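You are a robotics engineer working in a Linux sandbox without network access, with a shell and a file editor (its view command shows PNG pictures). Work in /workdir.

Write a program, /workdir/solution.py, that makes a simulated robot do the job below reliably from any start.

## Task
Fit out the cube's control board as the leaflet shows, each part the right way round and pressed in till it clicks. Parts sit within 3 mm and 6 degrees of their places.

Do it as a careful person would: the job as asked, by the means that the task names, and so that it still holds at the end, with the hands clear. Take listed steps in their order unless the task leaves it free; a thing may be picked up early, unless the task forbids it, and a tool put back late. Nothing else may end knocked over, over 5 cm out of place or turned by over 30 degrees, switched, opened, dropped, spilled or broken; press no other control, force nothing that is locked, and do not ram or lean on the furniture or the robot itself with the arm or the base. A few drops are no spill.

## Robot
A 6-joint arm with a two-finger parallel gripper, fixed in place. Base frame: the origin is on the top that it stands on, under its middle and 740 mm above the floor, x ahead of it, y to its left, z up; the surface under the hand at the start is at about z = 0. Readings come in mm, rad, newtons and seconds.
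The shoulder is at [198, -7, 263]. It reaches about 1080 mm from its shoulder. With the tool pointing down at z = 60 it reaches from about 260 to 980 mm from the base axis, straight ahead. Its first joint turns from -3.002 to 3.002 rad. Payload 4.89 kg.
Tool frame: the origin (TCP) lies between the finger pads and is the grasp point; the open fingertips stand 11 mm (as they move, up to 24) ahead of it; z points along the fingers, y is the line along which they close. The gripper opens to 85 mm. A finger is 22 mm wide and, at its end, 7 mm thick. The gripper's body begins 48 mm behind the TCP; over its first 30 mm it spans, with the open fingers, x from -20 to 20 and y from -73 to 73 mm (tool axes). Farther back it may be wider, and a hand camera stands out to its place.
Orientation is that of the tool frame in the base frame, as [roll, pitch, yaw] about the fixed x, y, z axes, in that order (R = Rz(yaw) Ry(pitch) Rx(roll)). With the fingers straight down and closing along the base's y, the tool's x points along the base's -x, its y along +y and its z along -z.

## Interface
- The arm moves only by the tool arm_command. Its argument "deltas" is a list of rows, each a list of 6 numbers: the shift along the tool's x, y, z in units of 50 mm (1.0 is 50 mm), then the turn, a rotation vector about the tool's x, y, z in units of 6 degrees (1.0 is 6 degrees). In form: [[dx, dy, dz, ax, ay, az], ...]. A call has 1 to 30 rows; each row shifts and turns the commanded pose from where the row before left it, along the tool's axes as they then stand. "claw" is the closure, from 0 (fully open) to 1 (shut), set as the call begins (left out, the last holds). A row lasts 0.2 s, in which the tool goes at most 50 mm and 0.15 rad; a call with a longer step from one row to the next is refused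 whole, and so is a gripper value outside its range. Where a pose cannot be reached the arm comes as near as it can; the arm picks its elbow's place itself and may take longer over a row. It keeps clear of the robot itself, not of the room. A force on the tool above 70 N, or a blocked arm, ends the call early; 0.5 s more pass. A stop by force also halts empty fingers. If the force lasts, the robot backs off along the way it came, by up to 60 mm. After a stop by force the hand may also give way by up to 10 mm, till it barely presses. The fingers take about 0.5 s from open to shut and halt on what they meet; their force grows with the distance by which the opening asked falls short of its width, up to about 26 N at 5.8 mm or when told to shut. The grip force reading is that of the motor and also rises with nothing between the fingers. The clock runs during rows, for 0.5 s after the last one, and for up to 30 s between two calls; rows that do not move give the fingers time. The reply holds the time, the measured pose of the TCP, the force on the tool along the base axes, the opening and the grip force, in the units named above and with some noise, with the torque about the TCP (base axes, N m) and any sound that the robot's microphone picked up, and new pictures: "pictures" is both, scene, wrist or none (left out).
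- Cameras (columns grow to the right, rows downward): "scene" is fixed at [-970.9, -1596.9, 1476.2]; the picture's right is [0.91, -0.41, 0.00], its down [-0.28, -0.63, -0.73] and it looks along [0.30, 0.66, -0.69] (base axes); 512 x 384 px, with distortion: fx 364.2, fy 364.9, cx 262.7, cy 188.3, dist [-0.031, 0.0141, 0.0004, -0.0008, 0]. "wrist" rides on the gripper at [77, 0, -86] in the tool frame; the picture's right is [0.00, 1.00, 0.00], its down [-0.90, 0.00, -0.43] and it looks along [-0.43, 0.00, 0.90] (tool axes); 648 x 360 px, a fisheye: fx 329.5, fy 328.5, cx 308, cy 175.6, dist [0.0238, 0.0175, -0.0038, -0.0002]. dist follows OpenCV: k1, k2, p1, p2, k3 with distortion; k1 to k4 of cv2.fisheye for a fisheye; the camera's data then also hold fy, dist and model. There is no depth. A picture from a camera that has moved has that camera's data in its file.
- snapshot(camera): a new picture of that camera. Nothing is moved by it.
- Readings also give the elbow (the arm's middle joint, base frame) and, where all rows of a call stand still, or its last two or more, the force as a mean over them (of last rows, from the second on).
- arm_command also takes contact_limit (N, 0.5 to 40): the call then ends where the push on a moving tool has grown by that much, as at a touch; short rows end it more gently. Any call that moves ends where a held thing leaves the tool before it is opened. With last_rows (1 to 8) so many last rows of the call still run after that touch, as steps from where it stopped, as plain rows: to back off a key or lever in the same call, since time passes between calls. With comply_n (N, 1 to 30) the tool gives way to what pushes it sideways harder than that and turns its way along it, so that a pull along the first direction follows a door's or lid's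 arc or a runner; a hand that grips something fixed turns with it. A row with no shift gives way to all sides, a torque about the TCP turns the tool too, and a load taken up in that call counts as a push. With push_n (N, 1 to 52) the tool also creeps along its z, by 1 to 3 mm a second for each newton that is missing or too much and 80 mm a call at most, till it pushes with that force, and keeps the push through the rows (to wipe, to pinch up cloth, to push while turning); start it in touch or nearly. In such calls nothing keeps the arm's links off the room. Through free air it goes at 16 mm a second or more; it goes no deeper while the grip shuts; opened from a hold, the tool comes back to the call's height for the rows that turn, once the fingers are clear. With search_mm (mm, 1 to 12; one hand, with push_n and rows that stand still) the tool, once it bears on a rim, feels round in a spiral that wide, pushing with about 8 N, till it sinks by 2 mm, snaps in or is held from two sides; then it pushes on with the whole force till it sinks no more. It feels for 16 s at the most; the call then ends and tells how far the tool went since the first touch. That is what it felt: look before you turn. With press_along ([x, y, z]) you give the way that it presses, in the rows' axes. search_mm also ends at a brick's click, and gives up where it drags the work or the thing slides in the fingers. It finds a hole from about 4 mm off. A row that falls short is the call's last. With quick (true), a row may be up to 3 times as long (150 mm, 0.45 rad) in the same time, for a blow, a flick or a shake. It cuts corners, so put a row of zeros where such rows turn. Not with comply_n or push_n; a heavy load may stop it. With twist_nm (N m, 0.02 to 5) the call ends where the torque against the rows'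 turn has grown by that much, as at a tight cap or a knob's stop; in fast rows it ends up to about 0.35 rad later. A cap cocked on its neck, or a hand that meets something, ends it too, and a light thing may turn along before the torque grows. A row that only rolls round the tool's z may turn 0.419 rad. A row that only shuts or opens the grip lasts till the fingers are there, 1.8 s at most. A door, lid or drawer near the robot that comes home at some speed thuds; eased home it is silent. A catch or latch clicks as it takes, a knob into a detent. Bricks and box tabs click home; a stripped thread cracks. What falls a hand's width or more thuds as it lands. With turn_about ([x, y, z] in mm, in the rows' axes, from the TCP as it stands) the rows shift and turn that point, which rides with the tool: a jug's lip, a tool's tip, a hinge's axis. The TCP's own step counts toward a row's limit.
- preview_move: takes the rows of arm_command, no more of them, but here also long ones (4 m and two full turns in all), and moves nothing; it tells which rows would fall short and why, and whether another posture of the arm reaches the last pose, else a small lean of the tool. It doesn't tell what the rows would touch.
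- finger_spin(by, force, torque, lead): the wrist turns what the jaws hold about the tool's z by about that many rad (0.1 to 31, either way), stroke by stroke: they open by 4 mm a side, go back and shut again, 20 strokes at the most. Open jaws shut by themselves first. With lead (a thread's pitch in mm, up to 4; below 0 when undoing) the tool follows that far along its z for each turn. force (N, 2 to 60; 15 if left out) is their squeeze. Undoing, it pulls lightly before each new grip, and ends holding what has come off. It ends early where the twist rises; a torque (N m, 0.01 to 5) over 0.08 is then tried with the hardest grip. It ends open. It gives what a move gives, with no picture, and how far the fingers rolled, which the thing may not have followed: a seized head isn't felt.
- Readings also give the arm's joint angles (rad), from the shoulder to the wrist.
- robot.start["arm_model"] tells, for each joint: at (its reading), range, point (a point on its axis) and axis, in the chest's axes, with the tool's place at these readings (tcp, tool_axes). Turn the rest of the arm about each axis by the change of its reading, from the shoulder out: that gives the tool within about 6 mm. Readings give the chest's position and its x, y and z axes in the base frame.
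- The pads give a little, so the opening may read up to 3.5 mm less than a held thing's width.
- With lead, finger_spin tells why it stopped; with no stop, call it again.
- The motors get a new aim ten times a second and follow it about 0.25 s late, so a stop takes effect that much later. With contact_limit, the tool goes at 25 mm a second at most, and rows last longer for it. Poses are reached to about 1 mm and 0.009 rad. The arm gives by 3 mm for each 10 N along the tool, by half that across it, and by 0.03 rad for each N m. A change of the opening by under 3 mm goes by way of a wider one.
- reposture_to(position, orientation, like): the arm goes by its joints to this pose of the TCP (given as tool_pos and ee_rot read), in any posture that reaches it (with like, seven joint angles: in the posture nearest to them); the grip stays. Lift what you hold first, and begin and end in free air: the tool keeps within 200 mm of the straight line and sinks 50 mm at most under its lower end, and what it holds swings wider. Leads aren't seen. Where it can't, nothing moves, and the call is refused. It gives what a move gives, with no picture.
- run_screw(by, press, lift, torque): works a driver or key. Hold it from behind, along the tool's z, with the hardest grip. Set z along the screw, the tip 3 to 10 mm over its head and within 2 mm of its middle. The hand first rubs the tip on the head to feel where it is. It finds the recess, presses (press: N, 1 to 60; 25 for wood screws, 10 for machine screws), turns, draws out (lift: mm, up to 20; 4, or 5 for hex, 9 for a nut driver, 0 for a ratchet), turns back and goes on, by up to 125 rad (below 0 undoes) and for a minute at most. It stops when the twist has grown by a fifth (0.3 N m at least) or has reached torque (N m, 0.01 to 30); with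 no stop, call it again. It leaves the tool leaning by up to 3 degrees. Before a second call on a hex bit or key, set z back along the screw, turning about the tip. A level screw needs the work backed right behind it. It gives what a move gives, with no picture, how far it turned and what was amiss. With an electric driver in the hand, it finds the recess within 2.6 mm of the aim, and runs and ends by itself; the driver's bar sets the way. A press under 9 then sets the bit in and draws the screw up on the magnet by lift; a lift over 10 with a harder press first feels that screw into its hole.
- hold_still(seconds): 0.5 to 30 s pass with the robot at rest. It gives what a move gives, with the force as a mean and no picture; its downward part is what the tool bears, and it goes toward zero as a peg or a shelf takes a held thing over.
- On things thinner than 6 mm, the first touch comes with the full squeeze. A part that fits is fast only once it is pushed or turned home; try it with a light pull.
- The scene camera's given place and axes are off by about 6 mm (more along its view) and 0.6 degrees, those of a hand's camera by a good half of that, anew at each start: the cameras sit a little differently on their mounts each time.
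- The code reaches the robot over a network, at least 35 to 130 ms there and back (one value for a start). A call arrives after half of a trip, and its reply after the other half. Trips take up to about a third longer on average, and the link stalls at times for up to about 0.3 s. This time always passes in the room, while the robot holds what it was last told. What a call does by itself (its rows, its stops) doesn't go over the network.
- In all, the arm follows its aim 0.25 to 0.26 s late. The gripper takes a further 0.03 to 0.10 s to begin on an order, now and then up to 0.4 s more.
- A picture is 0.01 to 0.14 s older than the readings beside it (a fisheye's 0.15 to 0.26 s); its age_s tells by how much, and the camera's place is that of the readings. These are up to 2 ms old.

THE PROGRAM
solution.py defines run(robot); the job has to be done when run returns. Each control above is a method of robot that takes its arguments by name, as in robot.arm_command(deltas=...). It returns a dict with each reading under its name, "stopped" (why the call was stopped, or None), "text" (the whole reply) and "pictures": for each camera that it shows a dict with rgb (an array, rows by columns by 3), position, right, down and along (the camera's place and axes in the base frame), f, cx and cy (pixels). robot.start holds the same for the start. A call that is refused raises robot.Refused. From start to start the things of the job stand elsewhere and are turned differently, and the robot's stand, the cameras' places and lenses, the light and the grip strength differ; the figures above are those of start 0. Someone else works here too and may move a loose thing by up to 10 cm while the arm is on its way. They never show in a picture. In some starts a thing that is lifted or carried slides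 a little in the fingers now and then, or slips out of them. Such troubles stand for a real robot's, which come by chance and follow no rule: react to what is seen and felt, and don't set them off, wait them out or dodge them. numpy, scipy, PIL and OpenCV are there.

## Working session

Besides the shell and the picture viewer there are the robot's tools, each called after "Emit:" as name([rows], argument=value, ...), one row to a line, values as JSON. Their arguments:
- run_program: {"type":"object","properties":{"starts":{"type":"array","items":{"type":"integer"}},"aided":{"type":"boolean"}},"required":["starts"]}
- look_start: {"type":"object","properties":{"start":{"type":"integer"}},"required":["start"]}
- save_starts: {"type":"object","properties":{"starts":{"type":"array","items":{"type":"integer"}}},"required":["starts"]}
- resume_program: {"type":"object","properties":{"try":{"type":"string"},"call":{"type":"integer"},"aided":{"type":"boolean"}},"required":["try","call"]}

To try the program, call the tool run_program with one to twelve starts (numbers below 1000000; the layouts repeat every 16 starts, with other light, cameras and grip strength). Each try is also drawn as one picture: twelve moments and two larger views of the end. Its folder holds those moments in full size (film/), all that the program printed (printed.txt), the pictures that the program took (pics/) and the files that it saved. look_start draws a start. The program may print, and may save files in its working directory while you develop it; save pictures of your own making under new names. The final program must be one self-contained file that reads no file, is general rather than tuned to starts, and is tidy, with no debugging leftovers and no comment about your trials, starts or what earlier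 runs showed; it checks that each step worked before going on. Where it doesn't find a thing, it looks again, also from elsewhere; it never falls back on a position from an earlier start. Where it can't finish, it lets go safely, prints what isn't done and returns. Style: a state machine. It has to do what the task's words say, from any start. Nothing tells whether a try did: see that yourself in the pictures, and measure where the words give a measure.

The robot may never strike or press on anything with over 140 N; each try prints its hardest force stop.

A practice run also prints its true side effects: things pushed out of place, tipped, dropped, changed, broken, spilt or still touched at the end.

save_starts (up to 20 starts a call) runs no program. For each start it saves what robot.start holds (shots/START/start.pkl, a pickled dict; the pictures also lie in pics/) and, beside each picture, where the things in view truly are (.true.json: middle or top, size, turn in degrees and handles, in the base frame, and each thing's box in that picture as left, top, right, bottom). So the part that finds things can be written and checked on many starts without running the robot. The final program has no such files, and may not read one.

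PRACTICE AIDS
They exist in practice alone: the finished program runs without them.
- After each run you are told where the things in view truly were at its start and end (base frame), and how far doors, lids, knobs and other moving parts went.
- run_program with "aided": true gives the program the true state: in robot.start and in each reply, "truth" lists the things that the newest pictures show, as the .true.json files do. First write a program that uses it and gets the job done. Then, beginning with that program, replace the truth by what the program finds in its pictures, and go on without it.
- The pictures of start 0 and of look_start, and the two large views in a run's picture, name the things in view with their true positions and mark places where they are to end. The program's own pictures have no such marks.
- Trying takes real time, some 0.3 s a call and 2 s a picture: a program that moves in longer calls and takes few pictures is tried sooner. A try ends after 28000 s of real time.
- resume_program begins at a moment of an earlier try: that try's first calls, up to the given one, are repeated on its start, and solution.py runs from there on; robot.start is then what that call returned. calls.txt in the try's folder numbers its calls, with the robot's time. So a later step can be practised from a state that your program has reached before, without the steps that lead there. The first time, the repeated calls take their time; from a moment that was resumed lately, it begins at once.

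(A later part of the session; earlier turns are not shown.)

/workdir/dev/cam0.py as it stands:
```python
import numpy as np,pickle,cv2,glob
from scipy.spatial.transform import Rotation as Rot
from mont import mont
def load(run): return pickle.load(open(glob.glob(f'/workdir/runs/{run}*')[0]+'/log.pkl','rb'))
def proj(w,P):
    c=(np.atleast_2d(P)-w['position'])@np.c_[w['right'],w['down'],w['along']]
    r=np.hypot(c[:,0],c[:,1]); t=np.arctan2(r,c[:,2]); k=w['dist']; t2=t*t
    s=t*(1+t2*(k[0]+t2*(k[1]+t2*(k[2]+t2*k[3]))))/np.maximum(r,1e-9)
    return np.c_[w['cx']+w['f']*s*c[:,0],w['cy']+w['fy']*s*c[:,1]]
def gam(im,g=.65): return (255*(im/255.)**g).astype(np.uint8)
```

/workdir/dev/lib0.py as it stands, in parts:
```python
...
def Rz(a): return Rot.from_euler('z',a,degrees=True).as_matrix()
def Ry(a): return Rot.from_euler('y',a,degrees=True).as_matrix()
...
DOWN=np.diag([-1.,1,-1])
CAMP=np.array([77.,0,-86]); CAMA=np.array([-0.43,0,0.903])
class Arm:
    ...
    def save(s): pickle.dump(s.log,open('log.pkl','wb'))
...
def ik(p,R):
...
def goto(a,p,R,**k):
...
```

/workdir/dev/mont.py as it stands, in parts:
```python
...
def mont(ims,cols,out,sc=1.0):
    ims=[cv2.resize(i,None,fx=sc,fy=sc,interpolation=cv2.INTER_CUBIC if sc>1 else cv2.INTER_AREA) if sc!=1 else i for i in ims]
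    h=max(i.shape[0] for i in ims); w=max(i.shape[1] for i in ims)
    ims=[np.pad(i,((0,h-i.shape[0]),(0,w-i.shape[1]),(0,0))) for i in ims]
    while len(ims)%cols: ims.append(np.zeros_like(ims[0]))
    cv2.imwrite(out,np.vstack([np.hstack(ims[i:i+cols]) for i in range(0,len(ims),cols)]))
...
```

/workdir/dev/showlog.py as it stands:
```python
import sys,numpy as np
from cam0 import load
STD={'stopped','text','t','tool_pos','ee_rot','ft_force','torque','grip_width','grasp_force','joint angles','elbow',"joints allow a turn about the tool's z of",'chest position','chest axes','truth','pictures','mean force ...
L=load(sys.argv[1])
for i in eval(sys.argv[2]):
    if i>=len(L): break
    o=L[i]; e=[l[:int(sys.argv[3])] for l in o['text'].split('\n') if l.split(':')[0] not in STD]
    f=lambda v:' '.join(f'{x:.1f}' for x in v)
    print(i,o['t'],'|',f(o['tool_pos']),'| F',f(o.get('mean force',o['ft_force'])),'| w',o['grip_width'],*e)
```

View /workdir/pics/a.png

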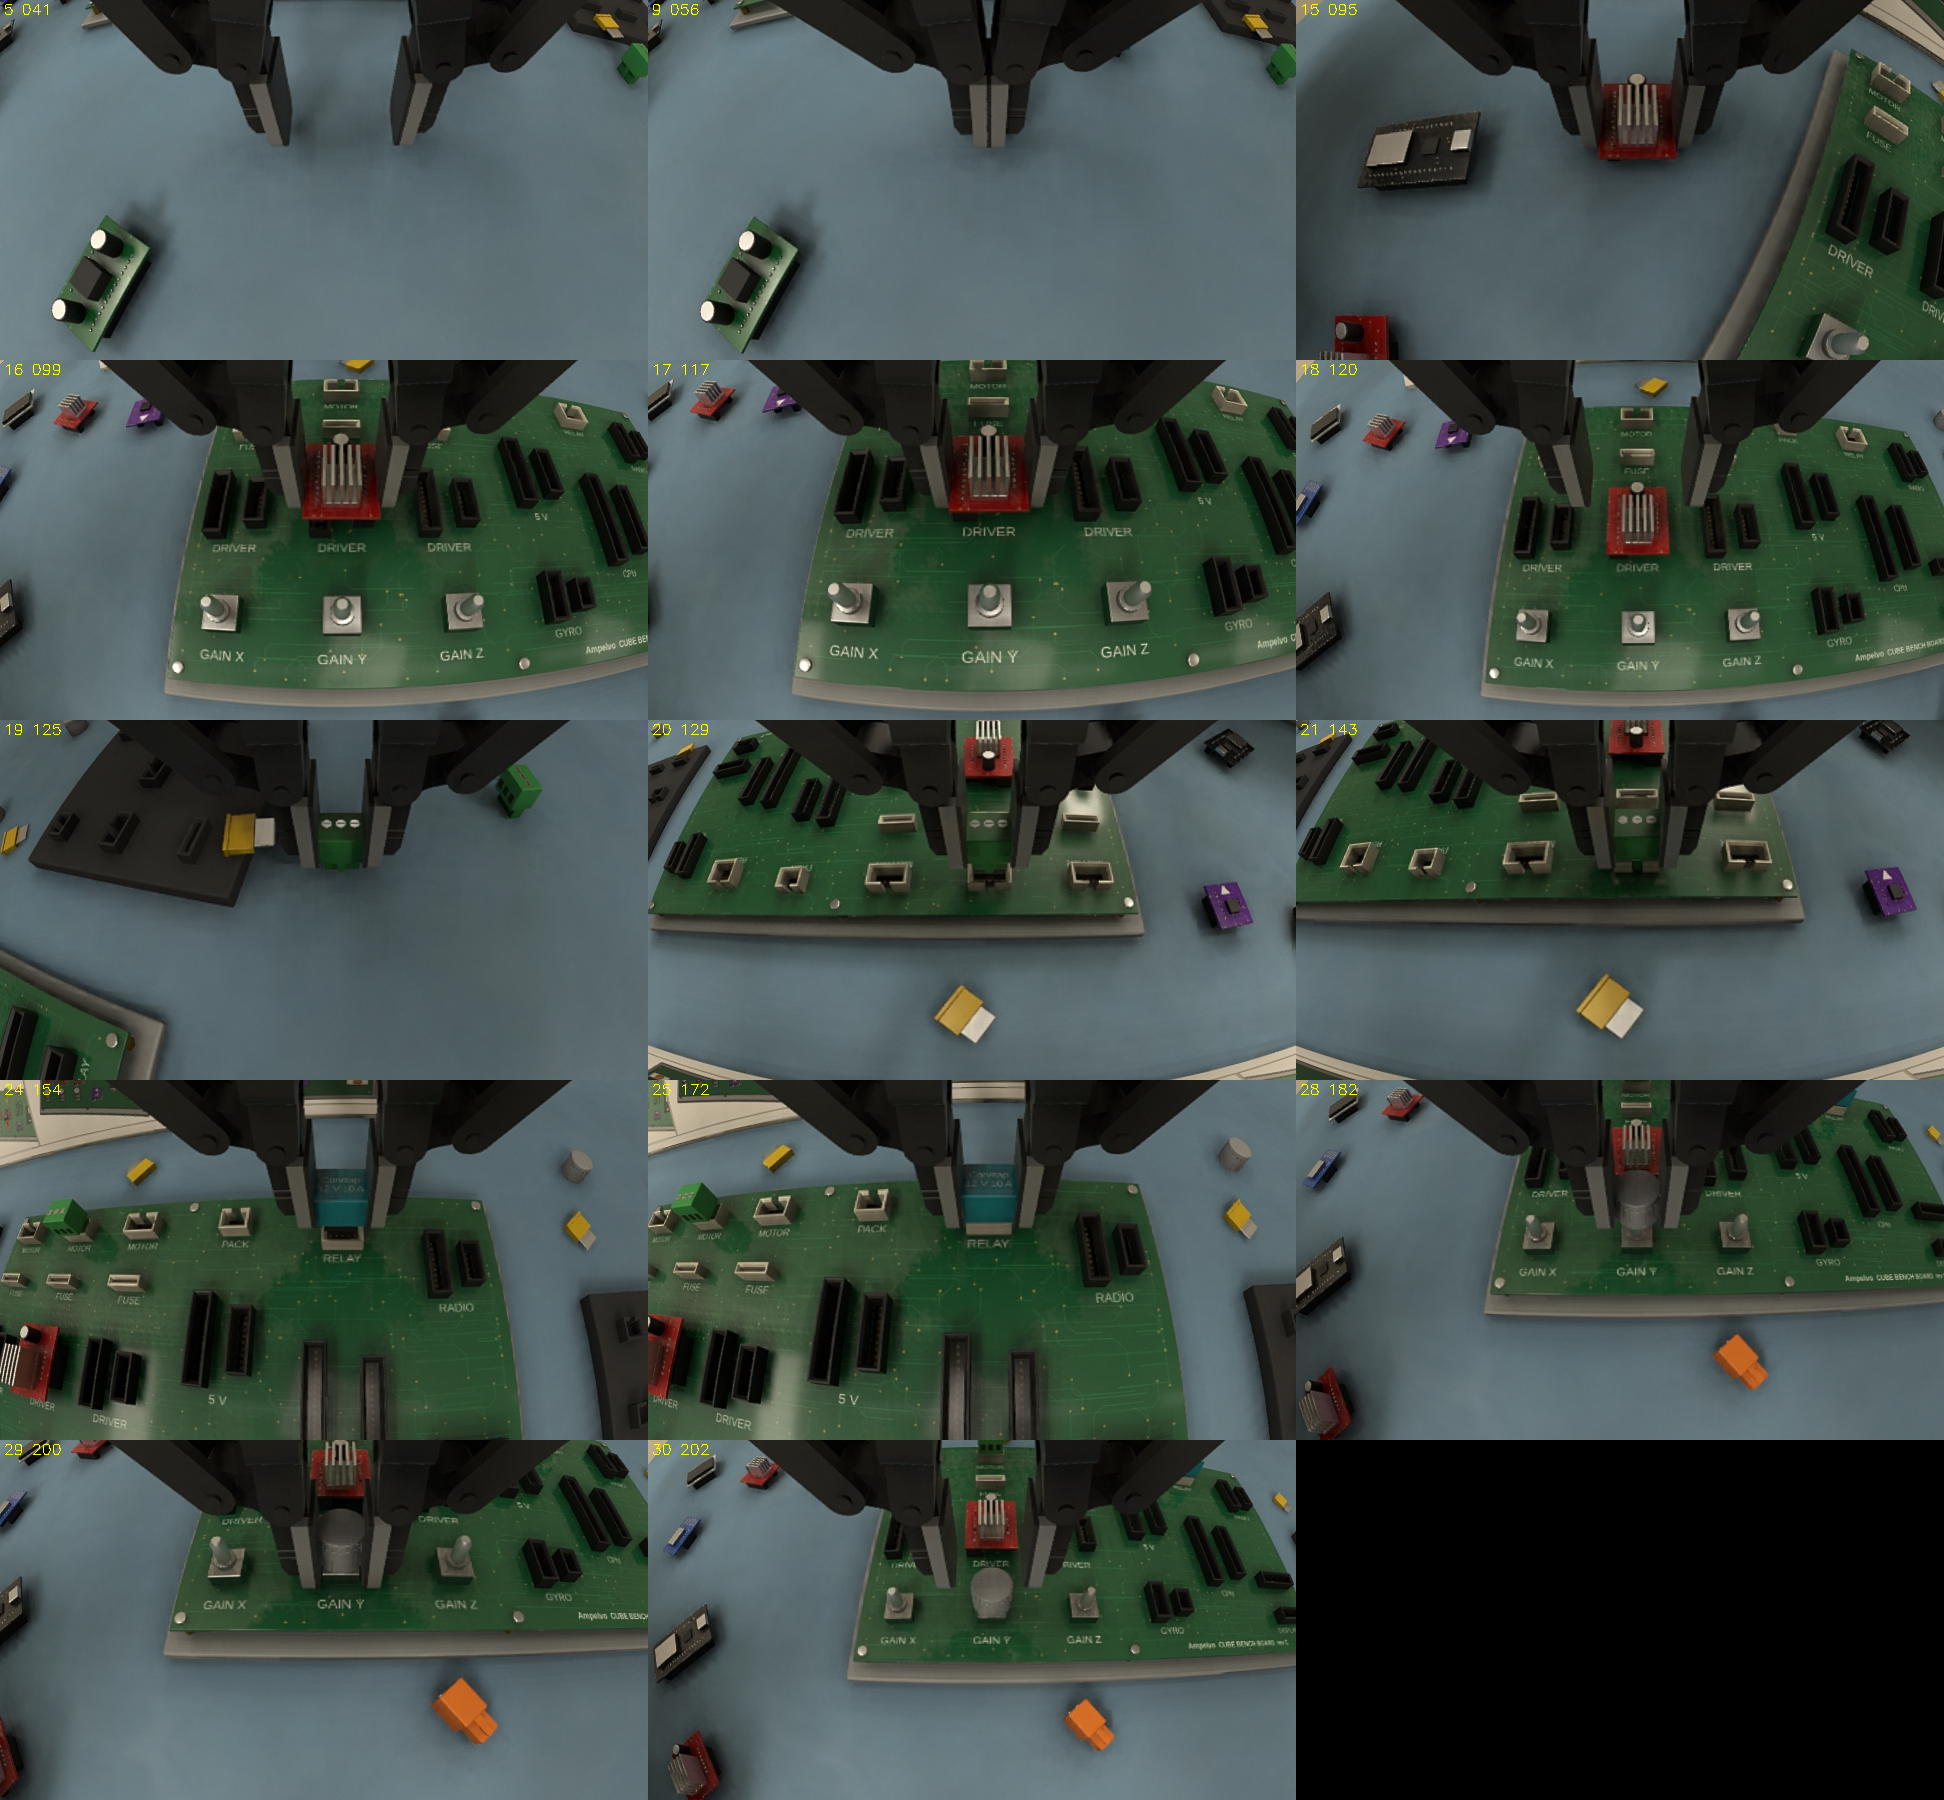

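```bash
cd /workdir
cat dev/lib0.py > solution.py; cat >> solution.py <<'EOF'
def run(robot):
    a=Arm(robot)
    goto(a,(200,-450,150),Rz(-60)@DOWN,pictures='scene')
    def one(p0,R0,p,R): return list(R0.T@(np.array(p)-p0)/50)+list(np.degrees(Rot.from_matrix(R0.T@R).as_rotvec())/6)
    for p,y in (((34,-428,28),-26),((34,-428,28),-116),((34,-428,28),-206),((147,-234,28),-48),((224,-192,28),-54),((300,-300,28),0),((1100,-300,28),0)):
        R=Rz(y)@DOWN; p1=np.array(p)+(0,0,120); t=time.time()
        o=robot.preview_move(deltas=[one(a.cp,a.cR,p1,R),one(p1,R,p,R),one(np.array(p),R,(300,-400,200),R)])
        print(p,y,round(time.time()-t,2),{k:v for k,v in o.items() if k not in ('truth','pictures','text')})
    print(o['text'])
EOF
cd dev; python3 -c "
from cam0 import *
ims=[]
for s,b in ((0,(260,0,430,200)),(4,(300,0,510,230)),(5,(260,0,490,200)),(3,(20,0,230,200)),(10,(260,0,430,260)),(8,(120,0,290,200))):
    im=cv2.imread(f'../shots/{s}/pics/000_scene.png')[b[1]:b[3],b[0]:b[2]]; ims.append(gam(im))
mont(ims,3,'../pics/a.png',2.5)"
```

```text
(no output)
```

Emit:
run_program(starts=[0], aided=true)

```text
start 0: the program ran to its end; ended at 5 s after 8 calls; force stops 0; side effects: none; picture: runs/006_start0/film.png
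truly, at the start (base frame, mm): control board middle [300.0, -480.0, 19.0], turned -90.0 degrees; black processor module middle [224.0, -192.0, 7.0], turned 36.0 degrees; green regulator module middle [34.0, -428.0, 11.0], turned 64.0 degrees; purple gyro module middle [378.0, -272.0, 7.0], turned 97.0 degrees; blue radio module middle [328.0, -128.0, 7.0], turned -108.0 degrees; white display module middle [426.0, -91.0, 8.0], turned 124.0 degrees; red driver module middle [392.0, -195.0, 13.0], turned -21.0 degrees; red driver module middle [147.0, -234.0, 13.0], turned -48.0 degrees; red driver module middle [284.0, -265.0, 13.0], turned -58.0 degrees; yellow fuse middle [376.0, -700.0, 2.0], turned 127.0 degrees; yellow fuse middle [427.0, -414.0, 2.0], turned -37.0 degrees; yellow fuse middle [197.0, -713.0, 12.0], turned 106.0 degrees; green terminal block middle [80.0, -764.0, 12.0], turned 114.0 degrees; green terminal block middle [159.0, -713.0, 12.0], turned 11.0 degrees; green terminal block middle [444.0, -923.0, 7.0], turned -48.0 degrees; orange terminal block middle [184.0, -451.0, 7.0], turned 129.0 degrees
truly, at the end (base frame, mm): control board middle [300.0, -480.0, 19.0], turned -90.0 degrees; black processor module middle [224.0, -192.0, 7.0], turned 36.0 degrees; green regulator module middle [34.0, -428.0, 11.0], turned 64.0 degrees; purple gyro module middle [378.0, -272.0, 7.0], turned 97.0 degrees; blue radio module middle [328.0, -128.0, 7.0], turned -108.0 degrees; white display module middle [426.0, -91.0, 8.0], turned 124.0 degrees; red driver module middle [392.0, -195.0, 13.0], turned -21.0 degrees; red driver module middle [147.0, -234.0, 13.0], turned -48.0 degrees; red driver module middle [284.0, -265.0, 13.0], turned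 -58.0 degrees; yellow fuse middle [376.0, -700.0, 2.0], turned 127.0 degrees; yellow fuse middle [427.0, -414.0, 2.0], turned -37.0 degrees; yellow fuse middle [197.0, -713.0, 12.0], turned 106.0 degrees; green terminal block middle [80.0, -764.0, 12.0], turned 114.0 degrees; orange terminal block middle [184.0, -451.0, 7.0], turned 129.0 degrees; teal relay middle [162.0, -586.0, 13.0], turned -108.0 degrees; grey knob middle [426.0, -715.0, 8.0], turned 98.0 degrees
1 t 4.2 aim [ 200. -450.  150.] err [ 1.   0.4 -0.1] [-0.05 -0.14 -0.19] F [0.1, 0.0, 0.3] None
(34, -428, 28) -26 0.32 {'stopped': None, 'would fall short': "row 1, 2 (row 1: the arm would meet the robot's body; short by 4.0 mm and 0.017 rad; another posture of the arm reaches the last pose)"}
(34, -428, 28) -116 0.31 {'stopped': None, 'would fall short': "row 1, 2 (row 1: the arm would meet the robot's body; short by 4.0 mm and 0.035 rad; another posture of the arm reaches the last pose)"}
(34, -428, 28) -206 0.37 {'stopped': None, 'would fall short': "row 1, 2 (row 1: the arm would meet the robot's body; short by 4.0 mm and 0.07 rad; another posture of the arm reaches the last pose)"}
(147, -234, 28) -48 0.28 {'stopped': None, 'would fall short': "row 2, 3 (row 2: the arm would meet the robot's body; short by 100.0 mm and 0.0 rad; another posture of the arm reaches the last pose)"}
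(224, -192, 28) -54 0.31 {'stopped': None, 'would fall short': "row 2, 3 (row 2: the arm would meet the robot's body; short by 96.0 mm and 0.0 rad; another posture of the arm reaches the last pose)"}
(300, -300, 28) 0 0.2 {'stopped': None, 'every row is in reach': ''}
(1100, -300, 28) 0 0.31 {'stopped': None, 'would fall short': 'row 1, 2, 3 (row 1: joint 3 at its end (1 is at the shoulder); short by 188.0 mm and 0.209 rad; another posture of the arm reaches the last pose)'}
would fall short: row 1, 2, 3 (row 1: joint 3 at its end (1 is at the shoulder); short by 188.0 mm and 0.209 rad; another posture of the arm reaches the last pose)
```

View /workdir/pics/a.png

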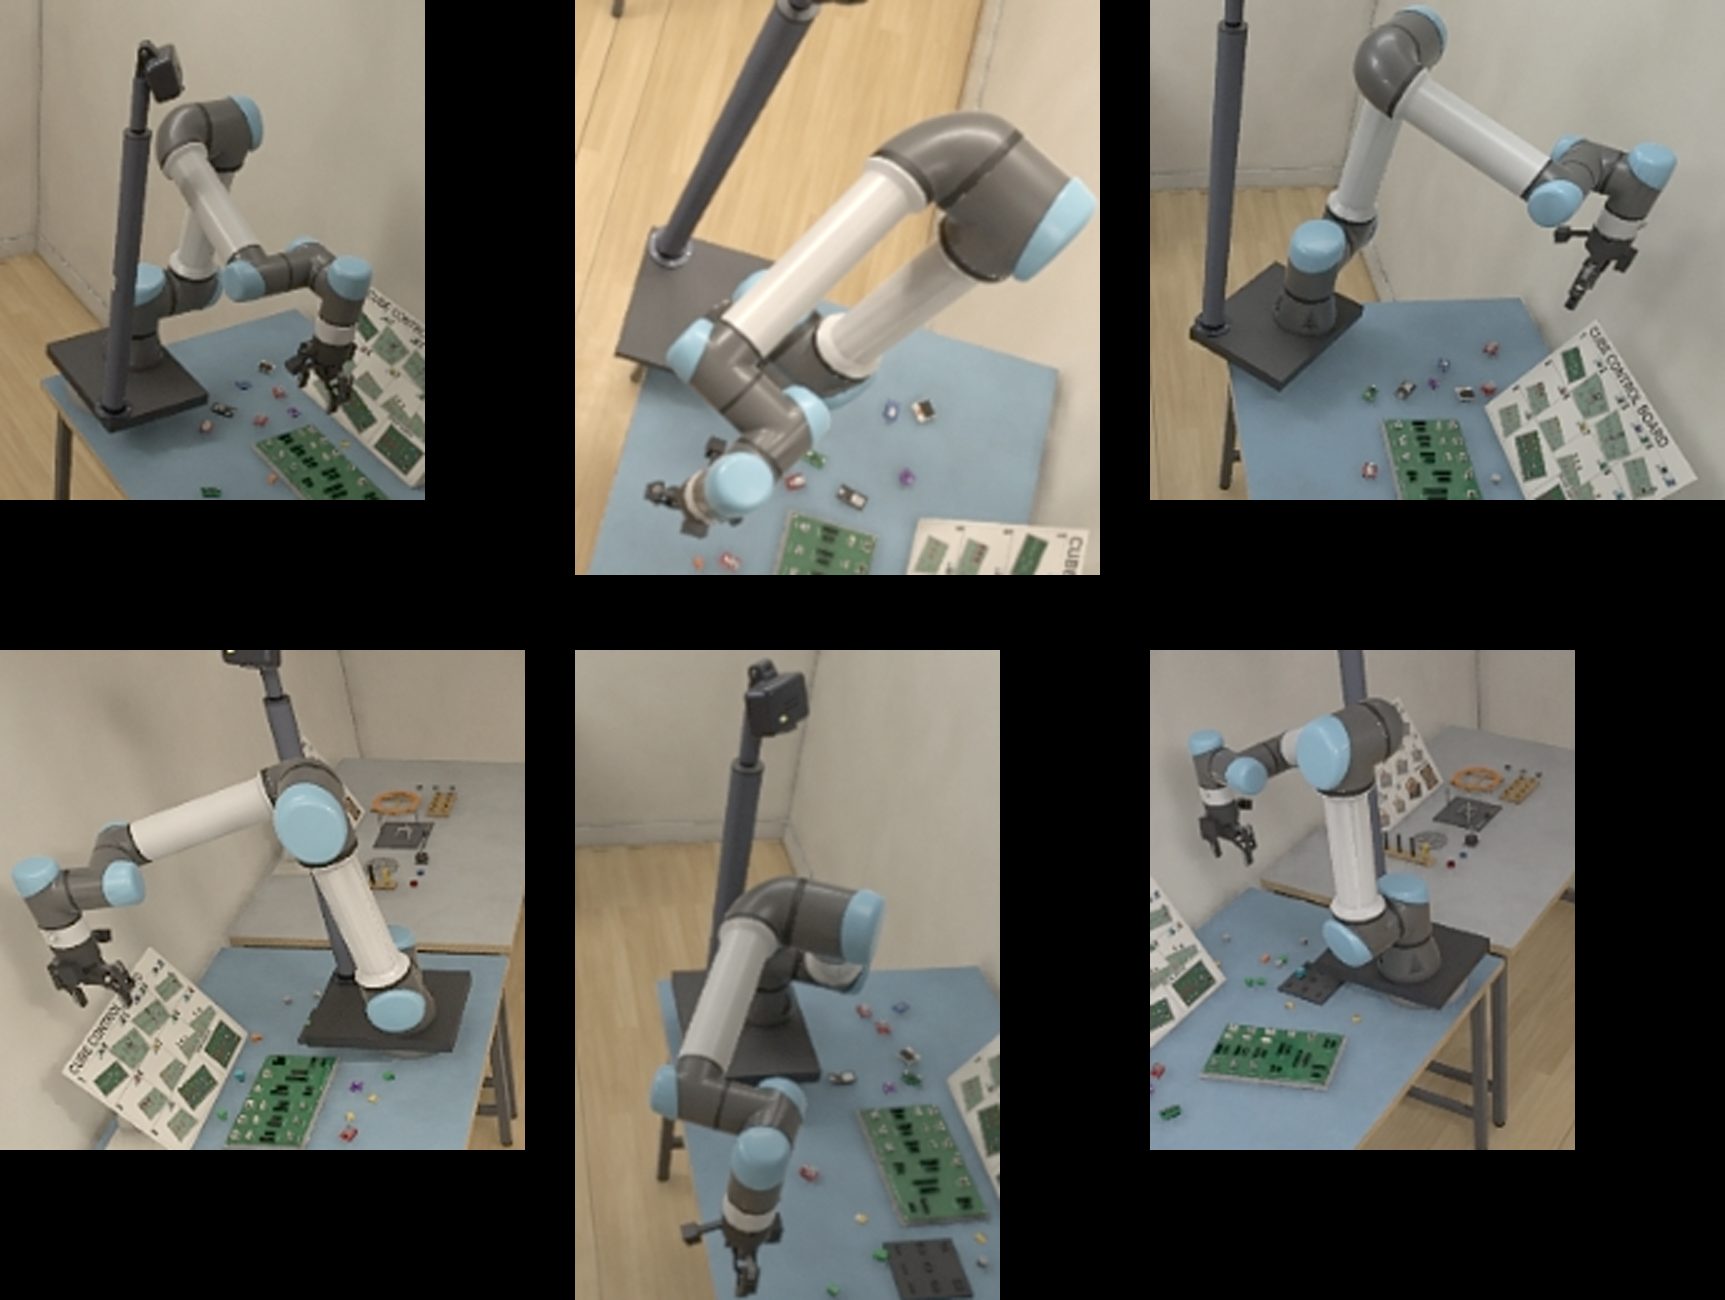

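```bash
cd /workdir/dev; cat > tab0.py <<'EOF'
import numpy as np, cv2
def sproj(w,P):
    c=(P-w['position'])@np.c_[w['right'],w['down'],w['along']]
    x,y=c[...,0]/np.maximum(c[...,2],1),c[...,1]/np.maximum(c[...,2],1); r=x*x+y*y; k=w['dist']; s=1+r*(k[0]+r*(k[1]+r*k[4]))
    return np.stack([w['cx']+w['f']*(x*s+2*k[2]*x*y+k[3]*(r+2*x*x)),w['cy']+w['fy']*(y*s+k[2]*(r+2*y*y)+2*k[3]*x*y)],-1)
def find_table(w):
    g=np.arange(-1600,1600,5.); X,Y=np.meshgrid(g,g)
    im=cv2.remap(cv2.GaussianBlur(w['rgb'],(0,0),.8),sproj(w,np.dstack([X,Y,0*X])).astype(np.float32),None,cv2.INTER_LINEAR)
    f=im.astype(np.float32)+3; br=np.log(f[...,2]/f[...,0])
    m=((br>.17)&(br<1.0)&(f[...,1]>f[...,0])).astype(np.uint8)
    m=cv2.morphologyEx(m,cv2.MORPH_OPEN,np.ones((5,5)))
    n,lab=cv2.connectedComponents(m); sc=np.bincount(lab.ravel(),(np.hypot(X-200,Y)<800).ravel()); sc[0]=0
    m=lab==sc.argmax()
    return im,m,cv2.minAreaRect(np.c_[X[m],Y[m]].astype(np.float32))
EOF
python3 -c "
from tab0 import *; from cam0 import *
ims=[]
for s in range(16):
    im,m,r=find_table(pickle.load(open(f'../shots/{s}/start.pkl','rb'))['pictures']['scene']); print(s,np.round(r[0]),np.round(r[1]),round(r[2],1))
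    im=gam(im[...,::-1]).copy(); im[m]=im[m]//2+np.uint8([100,0,0]); cv2.polylines(im,[((cv2.boxPoints(r)+1600)/5).astype(int)],True,(0,0,255),2); cv2.circle(im,(320,320),200,(0,255,0)); ims.append(im)
mont(ims,4,'../pics/a.png',.6)"
```

```text
0 [ 302. -500.] [ 805. 1180.] 0.0
1 [300. 286.] [ 817. 1423.] 0.4
2 [ 529. -141.] [ 810. 1188.] 45.0
3 [ 251. -255.] [1199.  808.] 1.2
4 [627. 290.] [806. 900.] 89.6
5 [ 526. -129.] [ 824. 1202.] 45.0
6 [ 333. -434.] [1188.  908.] 89.5
7 [491. 109.] [1177.  798.] 45.2
8 [ 418. -282.] [ 805. 1185.] 90.0
9 [389.  -5.] [ 821. 1389.] 45.4
10 [ 258. -388.] [1175.  805.] 90.0
11 [ 508. -132.] [ 819. 1201.] 45.7
12 [ 539. -156.] [ 803. 1160.] 45.0
13 [ 534. -125.] [ 800. 1205.] 43.8
14 [ 285. -465.] [1190.  810.] 90.0
15 [ 222. -442.] [ 805. 1175.] -0.0
```

View /workdir/pics/a.png

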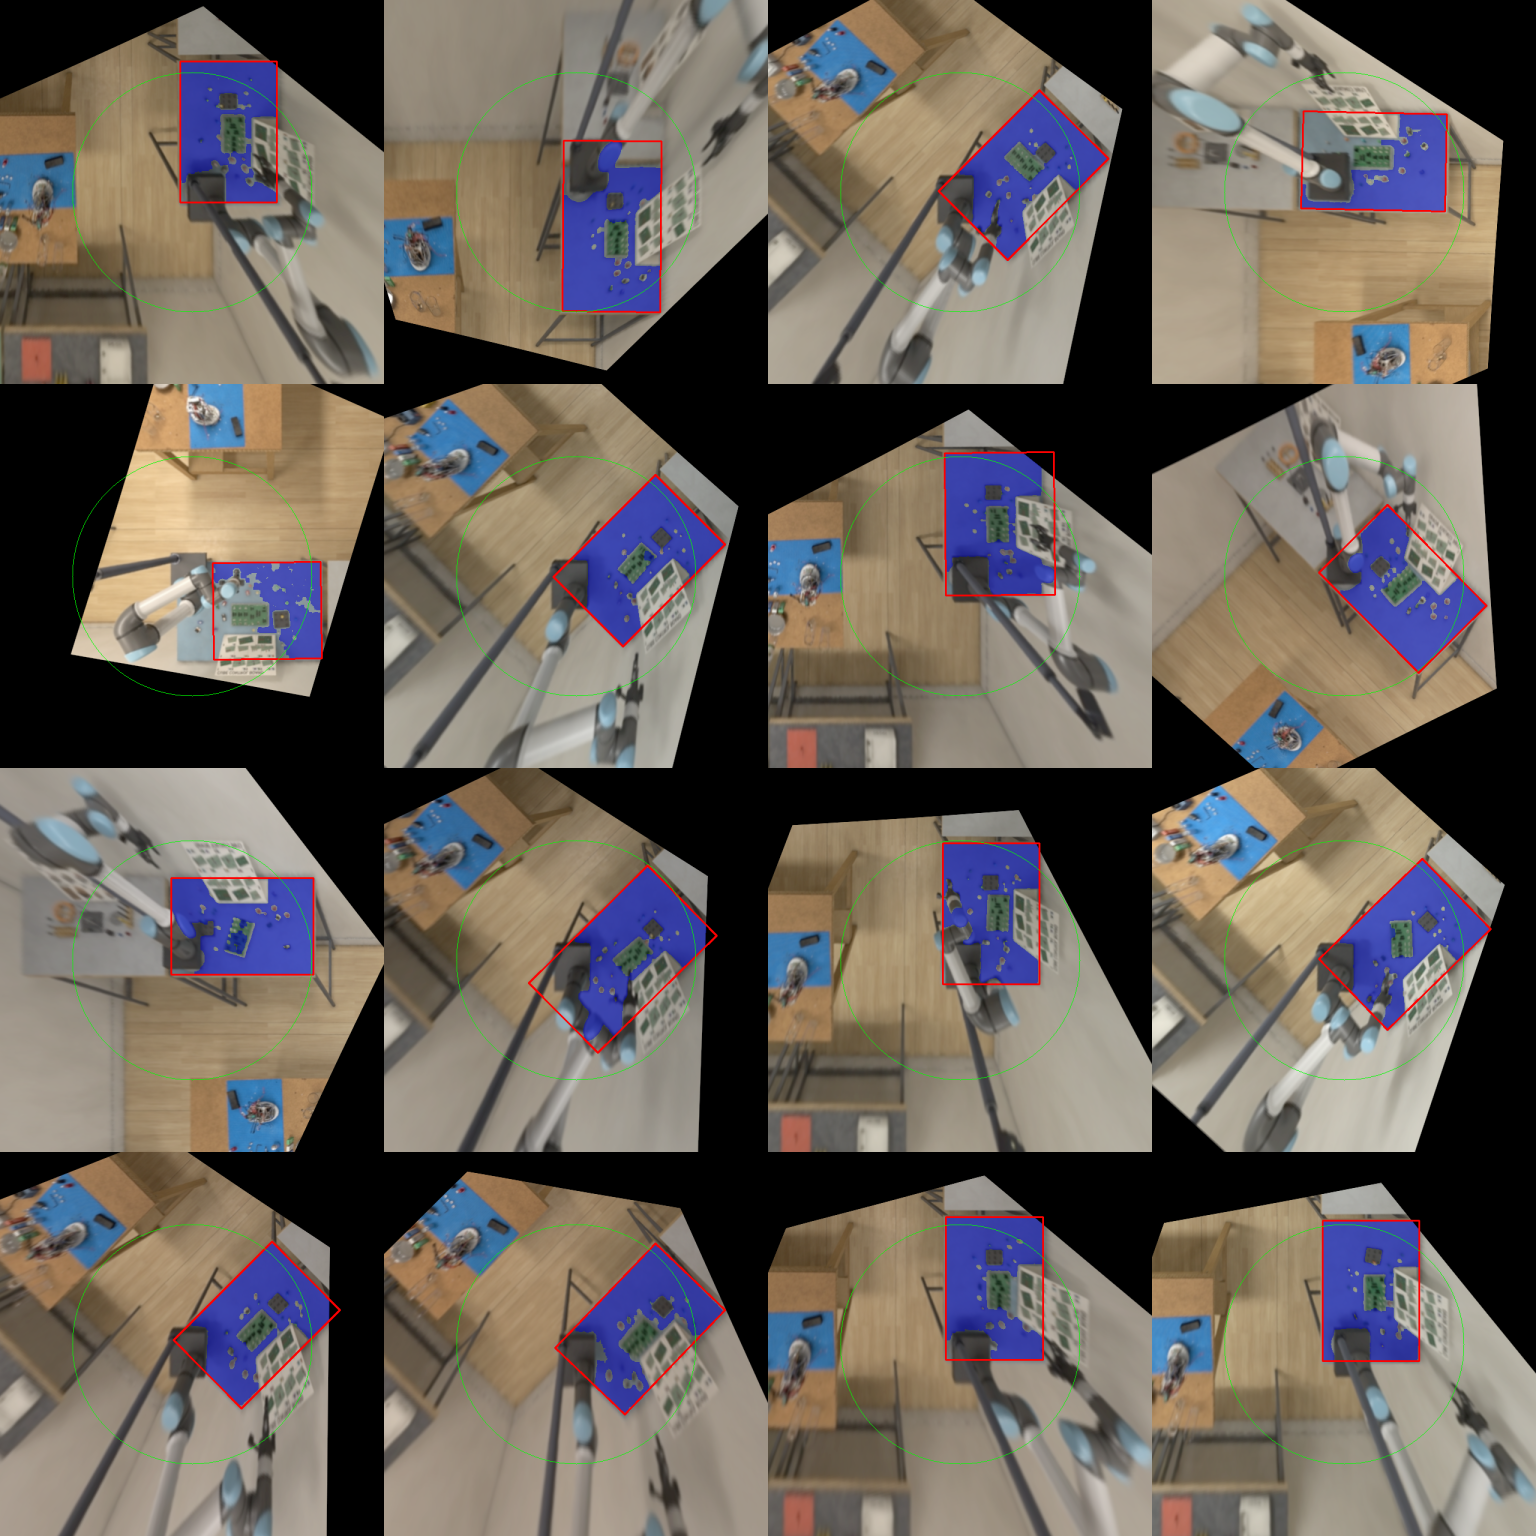

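```bash
cd /workdir; cat >> dev/tab0.py <<'EOF'
def fit_rect(score,g,size,ring,angles):
    st=g[1]-g[0]; c=(len(g)-1)/2; best=(-1e9,)
    k=tuple(int(s/st)|1 for s in size); k2=tuple(a+2*int(ring/st) for a in k)
    for a in angles:
        M=cv2.getRotationMatrix2D((c,c),a,1); r=cv2.warpAffine(score,M,score.shape)
        f=2*cv2.boxFilter(r,-1,k,normalize=False,borderType=0)-cv2.boxFilter(r,-1,k2,normalize=False,borderType=0)
        _,v,_,at=cv2.minMaxLoc(f)
        if v>best[0]: best=(v,g[0]+st*(cv2.invertAffineTransform(M)@(*at,1)),a)
    return best
def find_table(w):
    g=np.arange(-1600,1601,8.); X,Y=np.meshgrid(g,g)
    im=cv2.remap(cv2.GaussianBlur(w['rgb'],(0,0),.8),sproj(w,np.dstack([X,Y,0*X])).astype(np.float32),None,cv2.INTER_LINEAR)
    f=im.astype(np.float32)+3; br=np.log(f[...,2]/f[...,0])
    sc=np.clip((br-.04)/.14,0,1)*(br<1.1)*(f[...,1]>f[...,0])
    return fit_rect(sc,g,(1200,800),60,np.arange(0,180,1.))
EOF
cd dev; python3 -c "
from tab0 import *; from cam0 import *
for s in range(16):
    r=find_table(pickle.load(open(f'../shots/{s}/start.pkl','rb'))['pictures']['scene']); print(s,round(r[0]/15000,2),np.round(r[1]),r[2],end='; ')"
cd ..; cat dev/lib0.py dev/tab0.py > solution.py; cat >> solution.py <<'EOF'
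import builtins
def print(*a,**k): pass
def run(robot):
    a=Arm(robot)
    _,c,ang=find_table(robot.start['pictures']['scene'])
    c=np.r_[c,0]; T=Rz(ang)
    if T[:,1]@c<0: ang+=180; T=Rz(ang)
    for x,y in ((-370,170),(0,120),(370,170),(370,-190),(0,-190),(-370,-190)):
        pt=c+T@(x,y,0); best=None
        for yaw in range(0,360,15):
            for tilt in (-30,-18,-5,10):
                R=Rz(ang+yaw)@Ry(-tilt)@DOWN; ray=R@Ry(8)@CAMA
                p=pt+ray*440/ray[2]-R@CAMP; q=ik(p,R)
                if q is None or q[0]<-1.7 or q[0]>1.6 or not .4<q[2]<2.5 or abs(q[5])>2.9 or q[1]<-.6 or (T.T@(p-c))[1]>300: continue
                cost=abs(np.cos(np.radians(yaw)))+abs(tilt+18)/25+.1*abs(q[5]-a.o['joint angles'][6])
                if best is None or cost<best[0]: best=(cost,p,R)
        if best:
            goto(a,best[1],best[2],pictures='wrist')
            if np.linalg.norm(a.p-best[1])>5: builtins.print('short',x,y)
        else: builtins.print('none',x,y)
    a.save()
EOF
```

```text
0 0.68 [ 304. -504.] 90.0; 1 0.73 [296. 392.] 90.0; 2 0.72 [ 526. -141.] 135.0; 3 0.66 [ 244. -252.] 1.0; 4 0.64 [480. 288.] 0.0; 5 0.76 [ 520. -136.] 135.0; 6 0.69 [ 280. -432.] 90.0; 7 0.72 [498. 113.] 45.0; 8 0.77 [ 416. -280.] 0.0; 9 0.68 [453. -79.] 135.0; 10 0.63 [ 256. -400.] 90.0; 11 0.74 [ 506. -133.] 136.0; 12 0.69 [ 540. -166.] 136.0; 13 0.67 [ 530. -122.] 134.0; 14 0.72 [ 280. -464.] 90.0; 15 0.75 [ 224. -432.] 90.0; 
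```

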